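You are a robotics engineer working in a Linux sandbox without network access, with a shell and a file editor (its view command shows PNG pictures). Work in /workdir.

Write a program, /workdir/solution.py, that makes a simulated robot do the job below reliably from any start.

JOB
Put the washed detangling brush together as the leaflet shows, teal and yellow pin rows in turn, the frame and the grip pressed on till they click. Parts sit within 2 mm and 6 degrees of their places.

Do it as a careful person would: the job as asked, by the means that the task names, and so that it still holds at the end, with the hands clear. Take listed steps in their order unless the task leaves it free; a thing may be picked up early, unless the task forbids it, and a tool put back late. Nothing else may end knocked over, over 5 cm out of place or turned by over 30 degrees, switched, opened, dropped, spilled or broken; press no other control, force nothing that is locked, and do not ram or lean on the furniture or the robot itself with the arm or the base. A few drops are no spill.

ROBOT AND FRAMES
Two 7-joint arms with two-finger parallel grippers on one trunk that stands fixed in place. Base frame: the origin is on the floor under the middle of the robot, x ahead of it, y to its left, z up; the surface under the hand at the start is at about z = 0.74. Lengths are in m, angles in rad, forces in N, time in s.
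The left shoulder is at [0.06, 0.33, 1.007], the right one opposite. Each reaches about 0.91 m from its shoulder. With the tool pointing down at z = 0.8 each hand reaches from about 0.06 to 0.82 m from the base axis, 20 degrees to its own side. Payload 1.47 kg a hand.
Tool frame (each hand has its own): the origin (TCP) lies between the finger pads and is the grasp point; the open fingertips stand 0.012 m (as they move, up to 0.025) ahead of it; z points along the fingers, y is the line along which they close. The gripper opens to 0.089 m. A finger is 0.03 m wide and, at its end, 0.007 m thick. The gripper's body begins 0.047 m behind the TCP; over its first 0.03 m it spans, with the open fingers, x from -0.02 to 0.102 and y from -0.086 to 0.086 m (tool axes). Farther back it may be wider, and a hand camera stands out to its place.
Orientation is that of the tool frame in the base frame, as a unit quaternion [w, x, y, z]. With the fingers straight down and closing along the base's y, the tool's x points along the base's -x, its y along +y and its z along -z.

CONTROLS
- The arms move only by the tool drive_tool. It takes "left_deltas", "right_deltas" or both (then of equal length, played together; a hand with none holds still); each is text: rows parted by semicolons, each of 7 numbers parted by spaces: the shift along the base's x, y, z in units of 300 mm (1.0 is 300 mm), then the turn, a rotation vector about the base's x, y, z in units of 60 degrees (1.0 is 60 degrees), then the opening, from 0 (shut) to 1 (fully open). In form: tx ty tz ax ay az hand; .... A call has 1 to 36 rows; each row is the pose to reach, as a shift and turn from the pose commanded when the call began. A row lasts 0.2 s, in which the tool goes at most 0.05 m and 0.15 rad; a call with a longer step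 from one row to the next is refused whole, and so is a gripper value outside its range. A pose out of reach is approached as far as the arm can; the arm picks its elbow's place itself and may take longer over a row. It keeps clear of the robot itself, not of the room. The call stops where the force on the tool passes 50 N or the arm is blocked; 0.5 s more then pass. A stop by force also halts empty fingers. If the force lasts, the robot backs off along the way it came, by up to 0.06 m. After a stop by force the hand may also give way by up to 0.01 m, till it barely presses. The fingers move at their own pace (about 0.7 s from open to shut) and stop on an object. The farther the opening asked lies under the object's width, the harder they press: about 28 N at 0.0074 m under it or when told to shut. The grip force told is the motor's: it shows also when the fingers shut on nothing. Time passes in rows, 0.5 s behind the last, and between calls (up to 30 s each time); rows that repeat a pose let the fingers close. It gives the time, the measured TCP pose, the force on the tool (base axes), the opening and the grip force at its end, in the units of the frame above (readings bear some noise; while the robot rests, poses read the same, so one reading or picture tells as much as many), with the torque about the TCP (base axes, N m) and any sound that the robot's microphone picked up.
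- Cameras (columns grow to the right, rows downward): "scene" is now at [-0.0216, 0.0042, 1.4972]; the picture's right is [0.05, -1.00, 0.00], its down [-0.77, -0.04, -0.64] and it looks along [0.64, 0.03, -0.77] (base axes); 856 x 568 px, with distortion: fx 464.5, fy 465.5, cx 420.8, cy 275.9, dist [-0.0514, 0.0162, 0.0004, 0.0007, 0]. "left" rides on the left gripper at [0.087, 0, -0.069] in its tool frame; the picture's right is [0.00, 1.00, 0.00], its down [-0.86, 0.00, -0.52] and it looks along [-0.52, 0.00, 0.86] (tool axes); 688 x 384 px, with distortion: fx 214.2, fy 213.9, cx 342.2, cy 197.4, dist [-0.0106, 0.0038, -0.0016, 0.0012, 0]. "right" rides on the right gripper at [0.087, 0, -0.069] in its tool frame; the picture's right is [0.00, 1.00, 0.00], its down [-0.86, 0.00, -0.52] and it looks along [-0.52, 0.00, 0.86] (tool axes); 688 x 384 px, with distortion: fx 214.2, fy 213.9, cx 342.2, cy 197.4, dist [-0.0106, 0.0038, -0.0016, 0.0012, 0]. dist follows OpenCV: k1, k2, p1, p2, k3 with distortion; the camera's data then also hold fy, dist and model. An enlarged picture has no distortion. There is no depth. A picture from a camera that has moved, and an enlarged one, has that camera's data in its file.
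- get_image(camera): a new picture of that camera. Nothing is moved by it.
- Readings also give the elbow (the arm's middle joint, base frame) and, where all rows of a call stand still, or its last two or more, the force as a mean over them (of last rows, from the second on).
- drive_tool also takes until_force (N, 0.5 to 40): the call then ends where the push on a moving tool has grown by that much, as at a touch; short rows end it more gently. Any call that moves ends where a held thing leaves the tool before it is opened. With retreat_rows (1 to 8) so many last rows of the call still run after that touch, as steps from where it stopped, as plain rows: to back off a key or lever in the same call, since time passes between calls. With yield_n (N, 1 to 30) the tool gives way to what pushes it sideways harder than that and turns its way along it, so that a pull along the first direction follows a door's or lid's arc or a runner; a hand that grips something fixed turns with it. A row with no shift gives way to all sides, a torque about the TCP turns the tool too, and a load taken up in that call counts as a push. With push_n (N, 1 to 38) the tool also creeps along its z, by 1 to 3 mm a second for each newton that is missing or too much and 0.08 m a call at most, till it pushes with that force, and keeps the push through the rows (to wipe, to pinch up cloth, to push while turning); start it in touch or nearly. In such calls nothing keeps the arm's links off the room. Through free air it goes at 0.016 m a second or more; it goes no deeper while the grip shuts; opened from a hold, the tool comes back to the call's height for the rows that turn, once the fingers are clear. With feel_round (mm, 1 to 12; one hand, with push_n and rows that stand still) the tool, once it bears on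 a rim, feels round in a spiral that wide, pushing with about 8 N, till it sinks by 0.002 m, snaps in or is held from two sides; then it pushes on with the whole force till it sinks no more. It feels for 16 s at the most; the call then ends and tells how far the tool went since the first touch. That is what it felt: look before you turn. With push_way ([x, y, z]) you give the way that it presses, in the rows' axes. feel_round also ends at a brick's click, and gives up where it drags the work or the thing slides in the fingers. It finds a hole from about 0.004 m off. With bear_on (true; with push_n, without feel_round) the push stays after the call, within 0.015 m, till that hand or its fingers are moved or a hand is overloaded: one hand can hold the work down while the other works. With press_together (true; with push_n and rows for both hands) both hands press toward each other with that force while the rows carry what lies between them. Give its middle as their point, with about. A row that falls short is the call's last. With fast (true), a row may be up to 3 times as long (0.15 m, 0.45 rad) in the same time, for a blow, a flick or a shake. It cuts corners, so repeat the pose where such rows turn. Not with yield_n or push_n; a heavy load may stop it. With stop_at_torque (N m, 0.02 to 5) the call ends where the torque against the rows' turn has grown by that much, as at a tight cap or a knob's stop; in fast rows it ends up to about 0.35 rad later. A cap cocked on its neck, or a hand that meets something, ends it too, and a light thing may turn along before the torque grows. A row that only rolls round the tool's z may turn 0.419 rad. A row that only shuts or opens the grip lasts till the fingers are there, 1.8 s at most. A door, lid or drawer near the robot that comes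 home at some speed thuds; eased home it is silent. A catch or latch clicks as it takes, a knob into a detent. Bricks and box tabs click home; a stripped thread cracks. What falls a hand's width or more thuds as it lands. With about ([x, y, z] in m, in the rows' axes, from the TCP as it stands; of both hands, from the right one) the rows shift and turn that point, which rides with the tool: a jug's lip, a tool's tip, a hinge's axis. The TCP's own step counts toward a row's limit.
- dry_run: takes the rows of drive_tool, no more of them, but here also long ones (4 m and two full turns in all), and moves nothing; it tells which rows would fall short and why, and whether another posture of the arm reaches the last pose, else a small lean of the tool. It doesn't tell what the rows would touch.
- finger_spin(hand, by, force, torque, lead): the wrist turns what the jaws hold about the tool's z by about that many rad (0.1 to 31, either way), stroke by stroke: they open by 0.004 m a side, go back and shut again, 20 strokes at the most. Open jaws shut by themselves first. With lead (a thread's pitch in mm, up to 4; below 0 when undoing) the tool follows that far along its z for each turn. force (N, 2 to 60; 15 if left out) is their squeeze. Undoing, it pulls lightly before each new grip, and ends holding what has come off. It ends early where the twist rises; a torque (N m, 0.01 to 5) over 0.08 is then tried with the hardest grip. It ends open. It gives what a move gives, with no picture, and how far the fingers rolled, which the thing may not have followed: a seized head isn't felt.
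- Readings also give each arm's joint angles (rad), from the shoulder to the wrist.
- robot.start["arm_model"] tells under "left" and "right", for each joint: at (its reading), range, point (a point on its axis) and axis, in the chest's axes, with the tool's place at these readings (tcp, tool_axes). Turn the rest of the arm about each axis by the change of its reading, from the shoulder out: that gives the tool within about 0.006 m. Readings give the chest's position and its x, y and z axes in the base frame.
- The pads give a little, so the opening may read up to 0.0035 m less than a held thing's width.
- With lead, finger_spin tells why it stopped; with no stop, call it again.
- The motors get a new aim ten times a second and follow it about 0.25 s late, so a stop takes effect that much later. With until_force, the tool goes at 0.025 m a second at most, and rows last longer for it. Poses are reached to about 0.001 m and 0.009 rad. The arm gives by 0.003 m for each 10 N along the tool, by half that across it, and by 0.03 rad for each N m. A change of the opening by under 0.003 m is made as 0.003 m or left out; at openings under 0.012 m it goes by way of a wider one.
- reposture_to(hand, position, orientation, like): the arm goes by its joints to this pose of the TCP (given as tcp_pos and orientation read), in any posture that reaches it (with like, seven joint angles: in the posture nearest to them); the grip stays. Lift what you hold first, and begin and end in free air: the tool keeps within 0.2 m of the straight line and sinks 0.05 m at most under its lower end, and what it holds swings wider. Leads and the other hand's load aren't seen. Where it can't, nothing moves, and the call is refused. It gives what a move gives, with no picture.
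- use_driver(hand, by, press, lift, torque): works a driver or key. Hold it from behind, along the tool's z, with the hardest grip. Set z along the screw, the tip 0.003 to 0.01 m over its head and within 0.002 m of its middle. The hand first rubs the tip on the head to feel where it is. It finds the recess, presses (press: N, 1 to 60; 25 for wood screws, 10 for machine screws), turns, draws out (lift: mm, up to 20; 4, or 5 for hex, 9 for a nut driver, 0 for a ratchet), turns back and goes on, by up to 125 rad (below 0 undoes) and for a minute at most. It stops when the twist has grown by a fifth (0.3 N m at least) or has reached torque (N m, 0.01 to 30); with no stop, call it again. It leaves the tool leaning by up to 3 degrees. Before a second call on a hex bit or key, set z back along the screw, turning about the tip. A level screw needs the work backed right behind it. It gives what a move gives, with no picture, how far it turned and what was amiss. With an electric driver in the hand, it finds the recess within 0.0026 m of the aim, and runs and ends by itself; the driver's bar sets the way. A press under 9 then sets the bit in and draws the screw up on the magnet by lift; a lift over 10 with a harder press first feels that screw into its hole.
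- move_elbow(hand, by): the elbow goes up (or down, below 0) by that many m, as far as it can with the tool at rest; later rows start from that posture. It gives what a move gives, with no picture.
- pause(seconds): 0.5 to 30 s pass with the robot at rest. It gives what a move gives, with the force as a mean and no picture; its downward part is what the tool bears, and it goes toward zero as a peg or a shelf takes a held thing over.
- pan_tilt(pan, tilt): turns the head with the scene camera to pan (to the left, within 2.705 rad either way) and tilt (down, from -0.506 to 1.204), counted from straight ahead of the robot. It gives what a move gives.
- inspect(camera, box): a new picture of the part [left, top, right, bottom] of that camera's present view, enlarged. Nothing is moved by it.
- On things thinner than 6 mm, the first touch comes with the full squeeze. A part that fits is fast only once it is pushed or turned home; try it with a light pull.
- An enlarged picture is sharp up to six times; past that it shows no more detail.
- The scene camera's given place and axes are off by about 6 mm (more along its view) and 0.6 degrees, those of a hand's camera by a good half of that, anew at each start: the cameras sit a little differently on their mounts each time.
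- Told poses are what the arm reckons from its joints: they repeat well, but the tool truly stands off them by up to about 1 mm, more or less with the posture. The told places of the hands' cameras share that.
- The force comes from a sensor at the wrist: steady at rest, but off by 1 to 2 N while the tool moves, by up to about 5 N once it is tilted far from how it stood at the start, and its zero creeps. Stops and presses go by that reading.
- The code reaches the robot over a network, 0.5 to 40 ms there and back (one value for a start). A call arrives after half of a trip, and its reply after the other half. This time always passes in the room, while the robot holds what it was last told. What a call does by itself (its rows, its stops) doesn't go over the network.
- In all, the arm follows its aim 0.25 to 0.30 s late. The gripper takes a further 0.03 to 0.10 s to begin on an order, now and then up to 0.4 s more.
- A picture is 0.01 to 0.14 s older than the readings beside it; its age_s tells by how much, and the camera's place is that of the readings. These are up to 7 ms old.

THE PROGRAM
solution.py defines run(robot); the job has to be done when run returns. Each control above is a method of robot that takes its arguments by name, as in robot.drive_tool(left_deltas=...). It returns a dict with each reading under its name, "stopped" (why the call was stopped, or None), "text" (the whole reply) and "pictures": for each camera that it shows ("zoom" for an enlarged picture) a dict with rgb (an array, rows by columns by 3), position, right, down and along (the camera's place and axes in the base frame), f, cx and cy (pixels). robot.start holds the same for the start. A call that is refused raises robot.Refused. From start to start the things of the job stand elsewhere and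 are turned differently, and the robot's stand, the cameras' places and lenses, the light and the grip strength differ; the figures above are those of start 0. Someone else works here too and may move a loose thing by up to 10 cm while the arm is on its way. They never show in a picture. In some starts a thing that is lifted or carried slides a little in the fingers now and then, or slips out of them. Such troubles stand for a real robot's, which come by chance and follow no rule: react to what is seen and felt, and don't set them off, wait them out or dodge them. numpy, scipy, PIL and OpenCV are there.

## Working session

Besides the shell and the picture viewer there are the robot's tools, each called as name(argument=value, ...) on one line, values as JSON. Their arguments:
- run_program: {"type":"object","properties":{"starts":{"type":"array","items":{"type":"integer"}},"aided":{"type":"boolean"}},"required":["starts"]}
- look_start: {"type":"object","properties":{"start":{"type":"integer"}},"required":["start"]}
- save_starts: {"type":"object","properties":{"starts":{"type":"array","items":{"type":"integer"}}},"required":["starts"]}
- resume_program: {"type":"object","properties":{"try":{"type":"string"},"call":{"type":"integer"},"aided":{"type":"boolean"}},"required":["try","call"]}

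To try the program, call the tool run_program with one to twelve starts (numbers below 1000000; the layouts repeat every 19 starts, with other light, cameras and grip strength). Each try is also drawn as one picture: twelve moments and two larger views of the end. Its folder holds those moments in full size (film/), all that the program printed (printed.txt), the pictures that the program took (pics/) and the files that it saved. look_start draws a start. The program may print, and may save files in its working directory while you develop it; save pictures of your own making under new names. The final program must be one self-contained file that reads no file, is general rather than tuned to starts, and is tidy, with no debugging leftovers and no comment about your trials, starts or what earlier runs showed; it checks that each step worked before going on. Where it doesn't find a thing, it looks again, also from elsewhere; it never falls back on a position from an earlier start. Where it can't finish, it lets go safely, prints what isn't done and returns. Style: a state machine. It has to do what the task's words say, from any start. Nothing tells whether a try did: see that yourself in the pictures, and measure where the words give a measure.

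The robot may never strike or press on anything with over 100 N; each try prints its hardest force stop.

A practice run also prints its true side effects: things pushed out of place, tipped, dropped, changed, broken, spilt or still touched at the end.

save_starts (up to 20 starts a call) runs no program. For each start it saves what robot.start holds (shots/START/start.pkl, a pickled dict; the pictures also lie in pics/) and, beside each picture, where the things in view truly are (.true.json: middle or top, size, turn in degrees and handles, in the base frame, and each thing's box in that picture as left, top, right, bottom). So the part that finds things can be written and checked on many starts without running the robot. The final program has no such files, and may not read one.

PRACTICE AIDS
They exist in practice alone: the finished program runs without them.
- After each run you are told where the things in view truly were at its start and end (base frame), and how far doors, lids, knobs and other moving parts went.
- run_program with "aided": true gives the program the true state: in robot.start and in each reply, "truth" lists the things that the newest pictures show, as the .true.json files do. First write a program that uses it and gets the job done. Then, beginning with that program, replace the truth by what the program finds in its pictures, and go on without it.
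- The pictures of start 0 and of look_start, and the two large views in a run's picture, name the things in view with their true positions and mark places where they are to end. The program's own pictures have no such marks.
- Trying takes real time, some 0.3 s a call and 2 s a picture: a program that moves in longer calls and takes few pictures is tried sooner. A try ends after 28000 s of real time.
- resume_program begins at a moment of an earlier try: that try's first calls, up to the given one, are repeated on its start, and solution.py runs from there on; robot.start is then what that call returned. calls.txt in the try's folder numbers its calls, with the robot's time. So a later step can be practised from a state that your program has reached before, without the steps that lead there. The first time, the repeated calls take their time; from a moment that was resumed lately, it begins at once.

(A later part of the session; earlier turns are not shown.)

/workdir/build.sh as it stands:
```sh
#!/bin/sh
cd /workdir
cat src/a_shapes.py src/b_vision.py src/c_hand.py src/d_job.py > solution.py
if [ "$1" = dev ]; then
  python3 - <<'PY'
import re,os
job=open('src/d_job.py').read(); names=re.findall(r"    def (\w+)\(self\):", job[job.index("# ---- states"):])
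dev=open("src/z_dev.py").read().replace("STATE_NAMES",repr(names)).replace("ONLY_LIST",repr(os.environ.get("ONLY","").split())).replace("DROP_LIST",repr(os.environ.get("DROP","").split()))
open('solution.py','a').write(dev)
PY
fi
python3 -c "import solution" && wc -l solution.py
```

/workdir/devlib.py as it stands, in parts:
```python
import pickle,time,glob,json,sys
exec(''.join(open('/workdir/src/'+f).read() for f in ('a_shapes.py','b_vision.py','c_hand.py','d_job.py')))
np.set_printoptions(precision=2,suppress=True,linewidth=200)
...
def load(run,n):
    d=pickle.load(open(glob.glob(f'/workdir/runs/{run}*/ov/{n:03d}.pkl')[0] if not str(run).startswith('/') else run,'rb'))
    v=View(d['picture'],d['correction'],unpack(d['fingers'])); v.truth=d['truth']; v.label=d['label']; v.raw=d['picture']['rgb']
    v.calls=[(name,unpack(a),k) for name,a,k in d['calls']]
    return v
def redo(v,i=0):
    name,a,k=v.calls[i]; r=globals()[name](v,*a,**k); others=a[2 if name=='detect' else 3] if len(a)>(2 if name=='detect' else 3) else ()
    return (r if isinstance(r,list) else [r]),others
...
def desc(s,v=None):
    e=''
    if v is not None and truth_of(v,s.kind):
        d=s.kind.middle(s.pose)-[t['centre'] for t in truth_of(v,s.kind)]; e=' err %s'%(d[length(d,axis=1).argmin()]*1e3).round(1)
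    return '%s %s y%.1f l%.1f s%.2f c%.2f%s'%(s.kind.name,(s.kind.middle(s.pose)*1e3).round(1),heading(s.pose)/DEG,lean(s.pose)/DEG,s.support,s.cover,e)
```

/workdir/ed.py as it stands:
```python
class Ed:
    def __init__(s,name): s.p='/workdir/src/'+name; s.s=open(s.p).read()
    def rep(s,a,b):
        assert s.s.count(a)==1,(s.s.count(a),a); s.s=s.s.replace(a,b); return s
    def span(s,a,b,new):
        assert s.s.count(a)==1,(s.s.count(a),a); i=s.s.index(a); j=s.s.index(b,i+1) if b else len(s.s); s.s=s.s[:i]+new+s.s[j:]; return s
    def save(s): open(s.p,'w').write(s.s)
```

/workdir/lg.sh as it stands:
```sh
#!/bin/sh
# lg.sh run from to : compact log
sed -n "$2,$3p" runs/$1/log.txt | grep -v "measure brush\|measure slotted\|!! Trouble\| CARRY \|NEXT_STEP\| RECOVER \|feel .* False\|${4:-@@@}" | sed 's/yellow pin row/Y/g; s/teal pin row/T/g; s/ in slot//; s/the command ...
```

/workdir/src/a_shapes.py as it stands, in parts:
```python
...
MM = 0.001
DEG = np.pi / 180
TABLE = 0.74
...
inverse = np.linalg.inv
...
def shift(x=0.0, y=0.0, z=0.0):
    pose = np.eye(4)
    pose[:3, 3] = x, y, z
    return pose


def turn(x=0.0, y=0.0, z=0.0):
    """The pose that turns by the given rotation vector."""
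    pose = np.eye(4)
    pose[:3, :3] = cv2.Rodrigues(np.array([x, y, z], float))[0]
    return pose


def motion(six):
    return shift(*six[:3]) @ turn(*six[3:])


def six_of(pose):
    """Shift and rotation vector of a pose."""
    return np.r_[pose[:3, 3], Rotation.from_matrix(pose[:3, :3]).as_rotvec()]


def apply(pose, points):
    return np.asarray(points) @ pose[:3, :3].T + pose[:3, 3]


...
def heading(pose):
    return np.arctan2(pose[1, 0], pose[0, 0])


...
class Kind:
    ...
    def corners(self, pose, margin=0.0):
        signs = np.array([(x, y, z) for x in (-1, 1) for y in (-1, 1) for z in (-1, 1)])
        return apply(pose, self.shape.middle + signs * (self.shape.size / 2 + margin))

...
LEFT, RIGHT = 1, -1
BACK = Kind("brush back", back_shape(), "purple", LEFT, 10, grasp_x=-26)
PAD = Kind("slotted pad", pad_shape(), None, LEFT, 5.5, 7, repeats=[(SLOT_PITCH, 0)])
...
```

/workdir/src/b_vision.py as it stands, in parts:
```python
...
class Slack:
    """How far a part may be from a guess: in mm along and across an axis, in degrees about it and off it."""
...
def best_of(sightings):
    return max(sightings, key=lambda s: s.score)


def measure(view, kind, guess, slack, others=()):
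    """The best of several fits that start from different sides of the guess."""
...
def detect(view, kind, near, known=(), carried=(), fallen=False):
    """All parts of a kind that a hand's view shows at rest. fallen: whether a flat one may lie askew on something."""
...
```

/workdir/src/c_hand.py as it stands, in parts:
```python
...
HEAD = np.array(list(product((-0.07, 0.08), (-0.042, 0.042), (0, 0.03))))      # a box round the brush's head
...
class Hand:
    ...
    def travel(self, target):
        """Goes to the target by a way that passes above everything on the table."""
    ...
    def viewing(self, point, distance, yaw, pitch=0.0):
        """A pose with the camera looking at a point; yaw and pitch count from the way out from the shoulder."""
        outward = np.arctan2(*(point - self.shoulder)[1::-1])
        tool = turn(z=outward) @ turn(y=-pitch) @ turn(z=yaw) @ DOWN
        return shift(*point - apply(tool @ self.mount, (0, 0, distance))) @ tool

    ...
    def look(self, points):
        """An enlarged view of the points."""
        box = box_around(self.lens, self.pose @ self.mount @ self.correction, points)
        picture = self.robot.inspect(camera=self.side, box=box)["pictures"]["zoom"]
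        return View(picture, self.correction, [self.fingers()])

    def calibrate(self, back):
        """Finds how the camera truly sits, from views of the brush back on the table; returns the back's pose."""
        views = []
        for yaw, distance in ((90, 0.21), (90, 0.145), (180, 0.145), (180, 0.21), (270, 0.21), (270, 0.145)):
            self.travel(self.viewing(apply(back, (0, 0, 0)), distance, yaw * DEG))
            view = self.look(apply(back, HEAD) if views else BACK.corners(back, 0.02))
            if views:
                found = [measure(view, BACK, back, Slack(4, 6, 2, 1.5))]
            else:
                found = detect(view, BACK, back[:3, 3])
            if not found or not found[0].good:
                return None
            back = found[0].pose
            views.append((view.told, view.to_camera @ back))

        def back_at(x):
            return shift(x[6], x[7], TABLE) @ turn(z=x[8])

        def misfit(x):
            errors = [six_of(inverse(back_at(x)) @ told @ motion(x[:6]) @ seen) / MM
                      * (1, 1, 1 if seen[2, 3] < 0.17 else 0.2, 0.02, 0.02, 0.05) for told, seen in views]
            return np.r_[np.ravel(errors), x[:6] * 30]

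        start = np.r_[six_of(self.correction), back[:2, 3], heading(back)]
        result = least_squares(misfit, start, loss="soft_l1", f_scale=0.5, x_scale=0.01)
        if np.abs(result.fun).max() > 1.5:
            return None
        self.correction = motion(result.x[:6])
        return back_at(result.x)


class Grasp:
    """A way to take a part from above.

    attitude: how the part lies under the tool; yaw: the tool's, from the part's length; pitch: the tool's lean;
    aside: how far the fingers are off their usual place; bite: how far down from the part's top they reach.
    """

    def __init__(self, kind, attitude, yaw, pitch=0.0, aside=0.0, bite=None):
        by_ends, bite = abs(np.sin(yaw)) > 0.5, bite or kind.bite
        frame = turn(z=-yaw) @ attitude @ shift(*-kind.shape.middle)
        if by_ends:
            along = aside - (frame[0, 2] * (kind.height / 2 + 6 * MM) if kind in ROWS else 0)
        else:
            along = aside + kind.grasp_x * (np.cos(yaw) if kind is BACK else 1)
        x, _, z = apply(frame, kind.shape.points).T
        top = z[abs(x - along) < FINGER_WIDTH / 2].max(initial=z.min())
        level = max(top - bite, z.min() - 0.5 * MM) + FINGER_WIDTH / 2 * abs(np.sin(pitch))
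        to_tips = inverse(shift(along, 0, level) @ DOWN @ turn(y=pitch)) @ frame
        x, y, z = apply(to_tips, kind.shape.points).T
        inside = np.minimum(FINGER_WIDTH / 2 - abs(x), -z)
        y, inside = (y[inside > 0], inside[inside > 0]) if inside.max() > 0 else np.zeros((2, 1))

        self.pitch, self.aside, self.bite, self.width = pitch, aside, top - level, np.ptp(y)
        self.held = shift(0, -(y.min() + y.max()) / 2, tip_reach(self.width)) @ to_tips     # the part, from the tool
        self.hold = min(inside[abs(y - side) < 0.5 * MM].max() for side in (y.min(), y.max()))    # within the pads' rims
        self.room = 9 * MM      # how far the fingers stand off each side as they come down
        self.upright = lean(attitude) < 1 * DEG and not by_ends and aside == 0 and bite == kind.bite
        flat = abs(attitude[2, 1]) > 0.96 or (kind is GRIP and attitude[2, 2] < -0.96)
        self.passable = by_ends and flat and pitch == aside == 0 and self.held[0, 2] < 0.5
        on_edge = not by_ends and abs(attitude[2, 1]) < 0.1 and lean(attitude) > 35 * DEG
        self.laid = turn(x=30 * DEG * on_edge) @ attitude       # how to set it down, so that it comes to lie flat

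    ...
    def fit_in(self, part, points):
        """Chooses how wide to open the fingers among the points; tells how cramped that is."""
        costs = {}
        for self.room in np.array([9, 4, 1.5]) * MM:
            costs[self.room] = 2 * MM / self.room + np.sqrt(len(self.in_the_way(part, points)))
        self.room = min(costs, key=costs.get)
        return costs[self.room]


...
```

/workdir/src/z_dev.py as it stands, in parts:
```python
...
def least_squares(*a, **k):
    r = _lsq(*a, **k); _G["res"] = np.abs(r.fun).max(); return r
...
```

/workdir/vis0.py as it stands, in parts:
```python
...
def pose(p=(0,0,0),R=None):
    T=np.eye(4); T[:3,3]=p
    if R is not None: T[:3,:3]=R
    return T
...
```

View /workdir/pics/a.png

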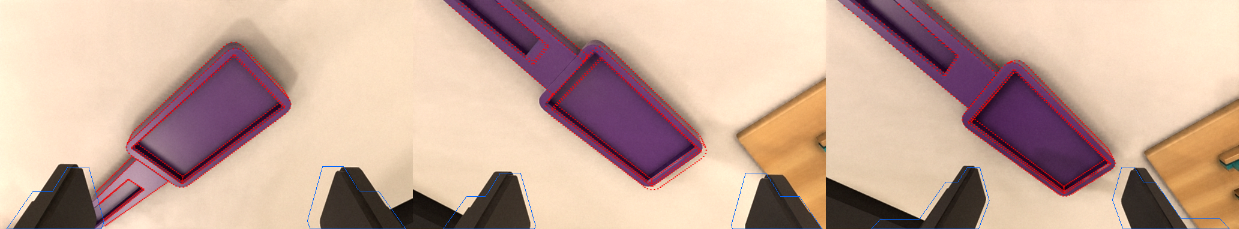

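```bash
cd /workdir && cat > e2.py <<'E'
from ed import Ed
a=Ed('a_shapes.py'); a.rep('LEFT, 10, grasp_x=-26)','LEFT, 10, grasp_x=-26, repeats=[(6, 0), (0, 5)])'); a.save()
c=Ed('c_hand.py')
c.span('''        views = []
        for yaw, distance in ((90, 0.21)''','''class Grasp:''','''        views = []
        for yaw, distance in product((90, 180, 270), (0.21, 0.145)):
            self.travel(self.viewing(back[:3, 3], distance, yaw * DEG))
            whole = distance > 0.2
            view = self.look(BACK.corners(back, 0.02) if whole else apply(back, HEAD))
            found = detect(view, BACK, back[:3, 3]) if whole else []
            sighting = best_of(found + [measure(view, BACK, back, Slack(4, 6, 2, 1.5))])
            if sighting.good:
                back = sighting.pose
                views.append((view.told, view.to_camera @ back))

        def back_at(x):
            return shift(x[6], x[7], TABLE) @ turn(z=x[8])

        def errors(x):
            return np.array([six_of(inverse(back_at(x)) @ told @ motion(x[:6]) @ seen) / MM
                             * (1, 1, 1 if seen[2, 3] < 0.17 else 0.2, 0.02, 0.02, 0.05) for told, seen in views])

        start = np.r_[six_of(self.correction), back[:2, 3], heading(back)]
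        while len(views) >= 5:
            x = least_squares(lambda x: np.r_[errors(x).ravel(), x[:6] * 30], start, loss="soft_l1", f_scale=0.5, x_scale=0.01).x
            misfits = np.abs(errors(x)).max(1)
            if misfits.max() < 1.3:
                self.correction = motion(x[:6])
                return back_at(x)
            views.pop(misfits.argmax())
        return None


''')
c.rep('''        self.room = 9 * MM      # how far the fingers stand off each side as they come down
''','''        self.rooms = np.array([14 if kind is BACK else 9, 4, 1.5]) * MM
        self.room = self.rooms[0]       # how far the fingers stand off each side as they come down
''').rep('for self.room in np.array([9, 4, 1.5]) * MM:','for self.room in self.rooms:')
c.save()
E
python3 e2.py; ./build.sh; python3 - <<'E'
from devlib import *
for n in (8,10,20):
    v=load('/workdir/runs/027_start39/ov/%03d.pkl'%n,n); r,o=redo(v); t=time.process_time(); d=detect(v,BACK,r[0].pose[:3,3]); print(desc(r[0],v),'|',desc(d[0],v) if d else None,'%.1f'%(time.process_time()-t))
E
./lg.sh 027_start41 226 275 "PICK \|FIND \|hand out of" | sed 's/ s0.* err/ err/' | head -22
```

```text
1697 solution.py
brush back [387.6  52.2 751.8] y89.2 l0.6 s0.77 c1.00 err [ 4.6 -6.8  3.8] | brush back [387.6  52.1 751.8] y89.2 l0.7 s0.77 c1.00 err [ 4.6 -6.9  3.8] 0.7
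brush back [389.7  61.7 751.4] y89.6 l0.5 s0.84 c1.00 err [6.7 2.7 3.4] | brush back [389.7  61.7 751.4] y89.5 l0.5 s0.84 c1.00 err [6.7 2.7 3.4] 0.9
brush back [389.5  62.2 751.4] y89.7 l0.5 s0.84 c1.00 err [7.5 3.2 3.4] | brush back [389.5  62.2 751.4] y89.7 l0.4 s0.84 c1.00 err [7.5 3.2 3.4] 0.9
 v80 measure T [386. 9.9 780.3] y-178.4 l1.9 err [2. -0.1 2.3] tilt 1
 570 c354 INSERT [T 5] try 8 L gap 4.5
 577 c358 CHECK [T 5] try 8 L gap 8.0
 v81 fit T [385.1 10.9 765.9] y-179.1 l0.7 err [0.1 0.9 -1.1] tilt 0 BAD
 v81 fit T [385.5 -41.2 766.5] y-179.8 l0.5 err [0.5 0.8 -0.5] tilt 0
 v81 fit T [385.6 -15.6 766.3] y-179.7 l2.0 err [0.6 0.4 -0.7] tilt 0 BAD
 581 c362 PRESS [T 5] try 8 L gap 88.8
 v86 examine T [727.7 346.4 751.5] y61.9 l89.5 err [342.7 336.4 -15.5] tilt 0
 grasp L other w5 room 9.0 pitch 0 held [15.5 0. 39.7] awk 0.0 way 7 hold 6.0
 v87 measure T [727.5 346.8 751.6] y61.8 l89.5 err [342.5 336.8 -15.4] tilt 0 BAD
 622 c384 LET_GO [T 7] try 0 L gap 0.0
 v90 examine T [725.4 349.9 752.3] y-37.9 l148.1 err [340.4 339.9 -14.7] tilt 0 BAD
 grasp L other w5 room 9.0 pitch -12 held [2.4 0. 21.2] awk 0.4 way 2 hold 6.8
 !! OutOfReach the L hand does not get there
 v94 examine T [730.8 346.5 752.6] y51.3 l92.5 err [345.8 336.5 -14.4] tilt 0 BAD
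 grasp L other w5 room 9.0 pitch -24 held [28.3 -0. 30.3] awk 1.2 way 0 hold 4.4
 !! OutOfReach the L hand does not get there
 v98 examine T [730.3 344.6 751.3] y-22.1 l145.9 err [345.3 334.6 -15.7] tilt 0 BAD
 grasp L other w5 room 9.0 pitch -24 held [21. -0. 19.1] awk 1.6 way 3 hold 4.9
 !! OutOfReach the L hand does not get there
```

```bash
cd /workdir && wc -l src/*.py solution.py && ls runs | tail -8
```

```text
   277 src/a_shapes.py
   549 src/b_vision.py
   286 src/c_hand.py
   585 src/d_job.py
   164 src/z_dev.py
  1697 solution.py
  3558 total
026_start29
026_start32
026_start34
026_start37
027_start32
027_start34
027_start39
027_start41
```

```bash
cd /workdir && cat src/a_shapes.py
```

```text
"""Puts the detangling brush together as its leaflet shows.

The back is carried to a free place that both arms reach; then follow the pad,
the teal rows, the yellow rows, the frame and the grip. Each part is measured by
fitting an edge model to hand-camera pictures: where it lies, in the fingers
above its place, and once more when it has been let go.
"""
from contextlib import suppress
from itertools import product

import cv2
import numpy as np
from scipy.optimize import least_squares
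from scipy.spatial.transform import Rotation

MM = 0.001
DEG = np.pi / 180
TABLE = 0.74
BOARD = TABLE + 8 * MM
UP = np.array([0.0, 0.0, 1.0])
inverse = np.linalg.inv
length = np.linalg.norm


# ---------------------------------------------------------------- poses (4 x 4)

def unit(v):
    return v / np.maximum(length(v, axis=-1, keepdims=True), 1e-12)


def shift(x=0.0, y=0.0, z=0.0):
    pose = np.eye(4)
    pose[:3, 3] = x, y, z
    return pose


def turn(x=0.0, y=0.0, z=0.0):
    """The pose that turns by the given rotation vector."""
    pose = np.eye(4)
    pose[:3, :3] = cv2.Rodrigues(np.array([x, y, z], float))[0]
    return pose


def motion(six):
    return shift(*six[:3]) @ turn(*six[3:])


def six_of(pose):
    """Shift and rotation vector of a pose."""
    return np.r_[pose[:3, 3], Rotation.from_matrix(pose[:3, :3]).as_rotvec()]


def apply(pose, points):
    return np.asarray(points) @ pose[:3, :3].T + pose[:3, 3]


def wrap(angle):
    return (angle + np.pi) % (2 * np.pi) - np.pi


def heading(pose):
    return np.arctan2(pose[1, 0], pose[0, 0])


def lean(pose):
    """The angle between a pose's z and the z of the frame it is given in."""
    return np.arccos(np.clip(pose[2, 2], -1, 1))


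def apart(pose, other):
    """The distance between two poses, with each degree counted as 0.7 mm."""
    six = six_of(inverse(pose) @ other)
    return length(six[:3]) + 0.04 * length(six[3:])


def levelled(pose):
    return shift(*pose[:3, 3]) @ turn(z=heading(pose))


HALF_TURN = turn(z=np.pi)
DOWN = turn(y=np.pi)


# ---------------------------------------------------------------- shapes

def ring(size_x, size_y, z, radius=0.0, at=(0, 0), facets=4):
    """A (rounded) rectangle at height z, anticlockwise, in mm."""
    arc = np.arange(facets + 1) / facets if radius else [0]
    points = [(sx * (size_x / 2 - radius) + radius * np.cos(np.pi / 2 * (k + a)),
               sy * (size_y / 2 - radius) + radius * np.sin(np.pi / 2 * (k + a)), z)
              for k, (sx, sy) in enumerate([(1, 1), (-1, 1), (-1, -1), (1, -1)]) for a in arc]
    return np.array(points) + [*at, 0]


def disc(diameter, z, x):
    a = np.arange(6) * np.pi / 3
    return np.c_[x + diameter / 2 * np.cos(a), diameter / 2 * np.sin(a), np.full(6, z)]


def spread_over(triangles, count):
    """So many points spread evenly over the triangles, and the normals there."""
    a, b, c = triangles.transpose(1, 0, 2)
    normals, k = np.cross(b - a, c - a), np.arange(count) + 0.5
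    areas = np.cumsum(length(normals, axis=1))
    i = np.searchsorted(areas, k / count * areas[-1])
    out, side = np.sqrt(k * 0.7549 % 1)[:, None], (k * 0.5698 % 1)[:, None]
    return a[i] + out * (b - a)[i] + out * side * (c - b)[i], unit(normals)[i]


class Shape:
    """Points on a part's edges and on its skin, triangles that hide things, and convex lumps for its outline."""

    def __init__(self):
        self.edges, self.triangles, self.lumps = [], [], []

    def wall(self, rings, before=None, after=None, smooth=False):
        """The wall through the rings; before and after are the normals of the faces at its ends."""
        rings = [r * MM for r in rings]
        normals = []
        for a, b in zip(rings, rings[1:]):
            a2, b2 = np.roll(a, -1, 0), np.roll(b, -1, 0)
            n = unit(np.cross(a2 - b, b2 - a))
            normals.append(n)
            self.triangles += [*np.stack([a, a2, b2], 1), *np.stack([a, b2, b], 1)]
            self.edges += [(*edge, smooth) for edge in zip(a, b, np.roll(n, 1, 0), n)]
        ends = [None if n is None else np.tile(n, (len(rings[0]), 1)) for n in (before, after)]
        for r, n1, n2 in zip(rings, [ends[0]] + normals, normals + [ends[1]]):
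            if n1 is not None and n2 is not None:
                self.edges += [(*edge, False) for edge in zip(r, np.roll(r, -1, 0), n1, n2)]

    def face(self, outline):
        self.triangles += [outline[[0, i, i + 1]] * MM for i in range(1, len(outline) - 1)]

    def lump(self, rings, before=-UP, after=UP, hollow=False, smooth=False):
        self.wall(rings, before, after, smooth)
        self.lumps.append(np.vstack(rings) * MM)
        if not hollow:
            self.face(rings[0][::-1])
            self.face(rings[-1])

    def finish(self, spacing):
        self.triangles = np.array(self.triangles)
        a, b, n1, n2, smooth = map(np.array, zip(*self.edges))
        counts = np.floor(length(b - a, axis=1) / (spacing * MM) + 0.2).astype(int)
        i = np.repeat(np.arange(len(a)), counts)
        along = np.concatenate([(np.arange(c) + 0.5) / c for c in counts if c])
        self.points = a[i] + (b - a)[i] * along[:, None]
        self.directions, self.normals = unit(b - a)[i], (n1[i], n2[i])
        self.sharp = ((n1 * n2).sum(1) < 0.85)[i] & ~smooth[i]
        self.skin, self.skin_normals = spread_over(self.triangles, 500)
        self.vertices = np.vstack(self.lumps)
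        self.middle = (self.vertices.min(0) + self.vertices.max(0)) / 2
        self.size = np.ptp(self.vertices, axis=0)
        return self


SLOT_PITCH = 13
RECESS_X = 113.4


def back_shape():
    s = Shape()
    s.lump([ring(111, 59, 0, 8), ring(112, 60, 15, 8)], hollow=True)
    s.wall([ring(101.4, 51.4, 15), ring(99, 49, 13.8), ring(99, 49, 8)], UP, UP)
    handle = np.array([(56, -16, 0), (155, -11.5, 0), (163.4, -7, 0), (163.4, 7, 0), (155, 11.5, 0), (56, 16, 0)])
    s.lump([handle - np.sign(handle) * (0, 0.5, 0), handle + 14.9 * UP], hollow=True)
    at = (RECESS_X, 0)
    s.wall([ring(72.4, 16.4, 14.9, at=at), ring(70, 14, 13.7, at=at), ring(70, 14, 8, at=at)], UP)
    for k in (-1, 1):
        s.face(ring(102, 4.3, 15, at=(0, k * 27.85)))
        s.face(ring(5.3, 50, 15, at=(k * 53.35, 0)))
        s.face(ring(100, 3.3, 14.9, at=(106, k * 9.85)))
    s.face(ring(21, 29, 14.9, at=(66.5, 0)))
    s.face(ring(10, 17, 14.9, at=(154.6, 0)))
    return s.finish(2.0)


def pad_shape():
    s = Shape()
    s.lump([ring(95.4, 45.4, 0), ring(98, 48, 1.3), ring(98, 48, 11)], hollow=True)
    for k in range(-3, 4):
        at = (k * SLOT_PITCH, 0)
        s.wall([ring(7.6, 44.7, 11, at=at), ring(5.6, 42.7, 10, at=at), ring(5.6, 42.7, 3, at=at)], UP)
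    for k in range(8):
        s.face(ring(5.4, 48, 11, at=((k - 3.5) * SLOT_PITCH, 0)))
    for k in (-1, 1):
        s.face(ring(98, 1.65, 11, at=(0, k * 23.17)))
    return s.finish(2.0)


def row_shape(height):
    s = Shape()
    s.lump([ring(42, 5, 0), ring(42, 5, 8)])
    for at in ((-15.8, 0), (15.8, 0)):
        s.lump([ring(2.6, 4.5, 8, at=at), ring(2.6, 4.5, height - 1.7, at=at), ring(2.2, 2.5, height, at=at)], None)
    for x in 5.2 * np.arange(-2, 3):
        s.lump([disc(3.0, 8, x), disc(2.15, height - 3.2, x)], None, None, smooth=True)
        s.lump([disc(2.8, height - 3.1, x), disc(2.8, height - 0.7, x)], None, smooth=True)
    return s.finish(1.0)


def frame_shape():
    s = Shape()
    s.lump([ring(112, 60, 0, 8), ring(112, 60, 9, 8)], hollow=True)
    s.wall([ring(92.4, 37.7, 9), ring(92.4, 37.7, 5)], UP, -UP)
    for k in (-1, 1):
        s.face(ring(98, 11.1, 9, at=(0, k * 24.4)))
        s.face(ring(9.8, 48, 9, at=(k * 51.1, 0)))
    return s.finish(2.0)


def grip_shape():
    s = Shape()
    s.lump([ring(69, 10.8, 0), ring(69, 13.5, 1.35), ring(69, 13.5, 8)], after=None)
    s.lump([ring(69, 13.5, 8, 3.6, facets=2), ring(69, 13.5, 13, 3.6, facets=2),
            ring(63.1, 7.6, 16, 2.8, facets=2)], before=None)
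    return s.finish(1.0)


def tip_reach(gap):
    """How far the fingertips stand ahead of the TCP at an opening."""
    return np.sqrt(0.055 ** 2 - (gap / 2 - 0.009) ** 2) - 0.030


def fingers_shape(gap):
    """Both fingers with their links, in the tool frame; a narrow gap is too dark to see into."""
    s = Shape()
    tip, inner = tip_reach(gap) / MM, gap / 2 / MM
    for k in (-1, 1):
        for wide, near, far, top, end in ((31, 0, 8, 45, 0), (28, 6, 16, 50, 11), (28, 8, 34, 70, 34)):
            at = (0, k * (inner + (near + far) / 2))
            s.lump([ring(wide, far - near, tip - top, at=at), ring(wide, far - near, tip - end, at=at)])
    if gap < 0.01:
        s.lump([ring(28, 2 * inner + 2, tip - 45), ring(28, 2 * inner + 2, tip - 1)])
    return s.finish(10.0)


class Kind:
    """A kind of part. Its frame lies in the middle of its underside, with x along its length.

    side: the hand that takes it if it can; bite: how far (mm) the fingers reach down its sides;
    depth: how far (mm) it sinks into its place; grasp_x: how far (mm) from its middle it is taken;
    repeats: the shifts (mm) that lay many of its edges on others of its edges.
    """

    def __init__(self, name, shape, colour, side, bite, depth=0.0, grasp_x=0.0, repeats=()):
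        self.name, self.shape, self.colour, self.side = name, shape, colour, side
        self.repeats = np.multiply(repeats, MM)
        self.bite, self.depth, self.grasp_x = bite * MM, depth * MM, grasp_x * MM
        self.height = shape.size[2]

    def middle(self, pose):
        return apply(pose, self.shape.middle)

    def corners(self, pose, margin=0.0):
        signs = np.array([(x, y, z) for x in (-1, 1) for y in (-1, 1) for z in (-1, 1)])
        return apply(pose, self.shape.middle + signs * (self.shape.size / 2 + margin))

    def resting(self, attitude, yaw, xy, support):
        """The pose of this part lying on a level support, with its middle at xy."""
        pose = turn(z=yaw) @ attitude @ shift(*-self.shape.middle)
        return shift(*xy, support - self.corners(pose)[:, 2].min()) @ pose

    def rolled(self, pose, degrees):
        """The pose turned about the part's length."""
        return pose @ shift(*self.shape.middle) @ turn(x=degrees * DEG) @ shift(*-self.shape.middle)


LEFT, RIGHT = 1, -1
BACK = Kind("brush back", back_shape(), "purple", LEFT, 10, grasp_x=-26, repeats=[(6, 0), (0, 5)])
PAD = Kind("slotted pad", pad_shape(), None, LEFT, 5.5, 7, repeats=[(SLOT_PITCH, 0)])
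TEAL_ROW = Kind("teal pin row", row_shape(31), "teal", RIGHT, 12, 8, grasp_x=8)
YELLOW_ROW = Kind("yellow pin row", row_shape(24), "yellow", RIGHT, 7.8, 8, grasp_x=8)
FRAME = Kind("frame", frame_shape(), None, LEFT, 7, 4, repeats=[(9.8, 0), (0, 11.1)])
GRIP = Kind("handle grip", grip_shape(), "teal", LEFT, 8, 7)
ROWS = (TEAL_ROW, YELLOW_ROW)
SMALL = (*ROWS, GRIP)
```

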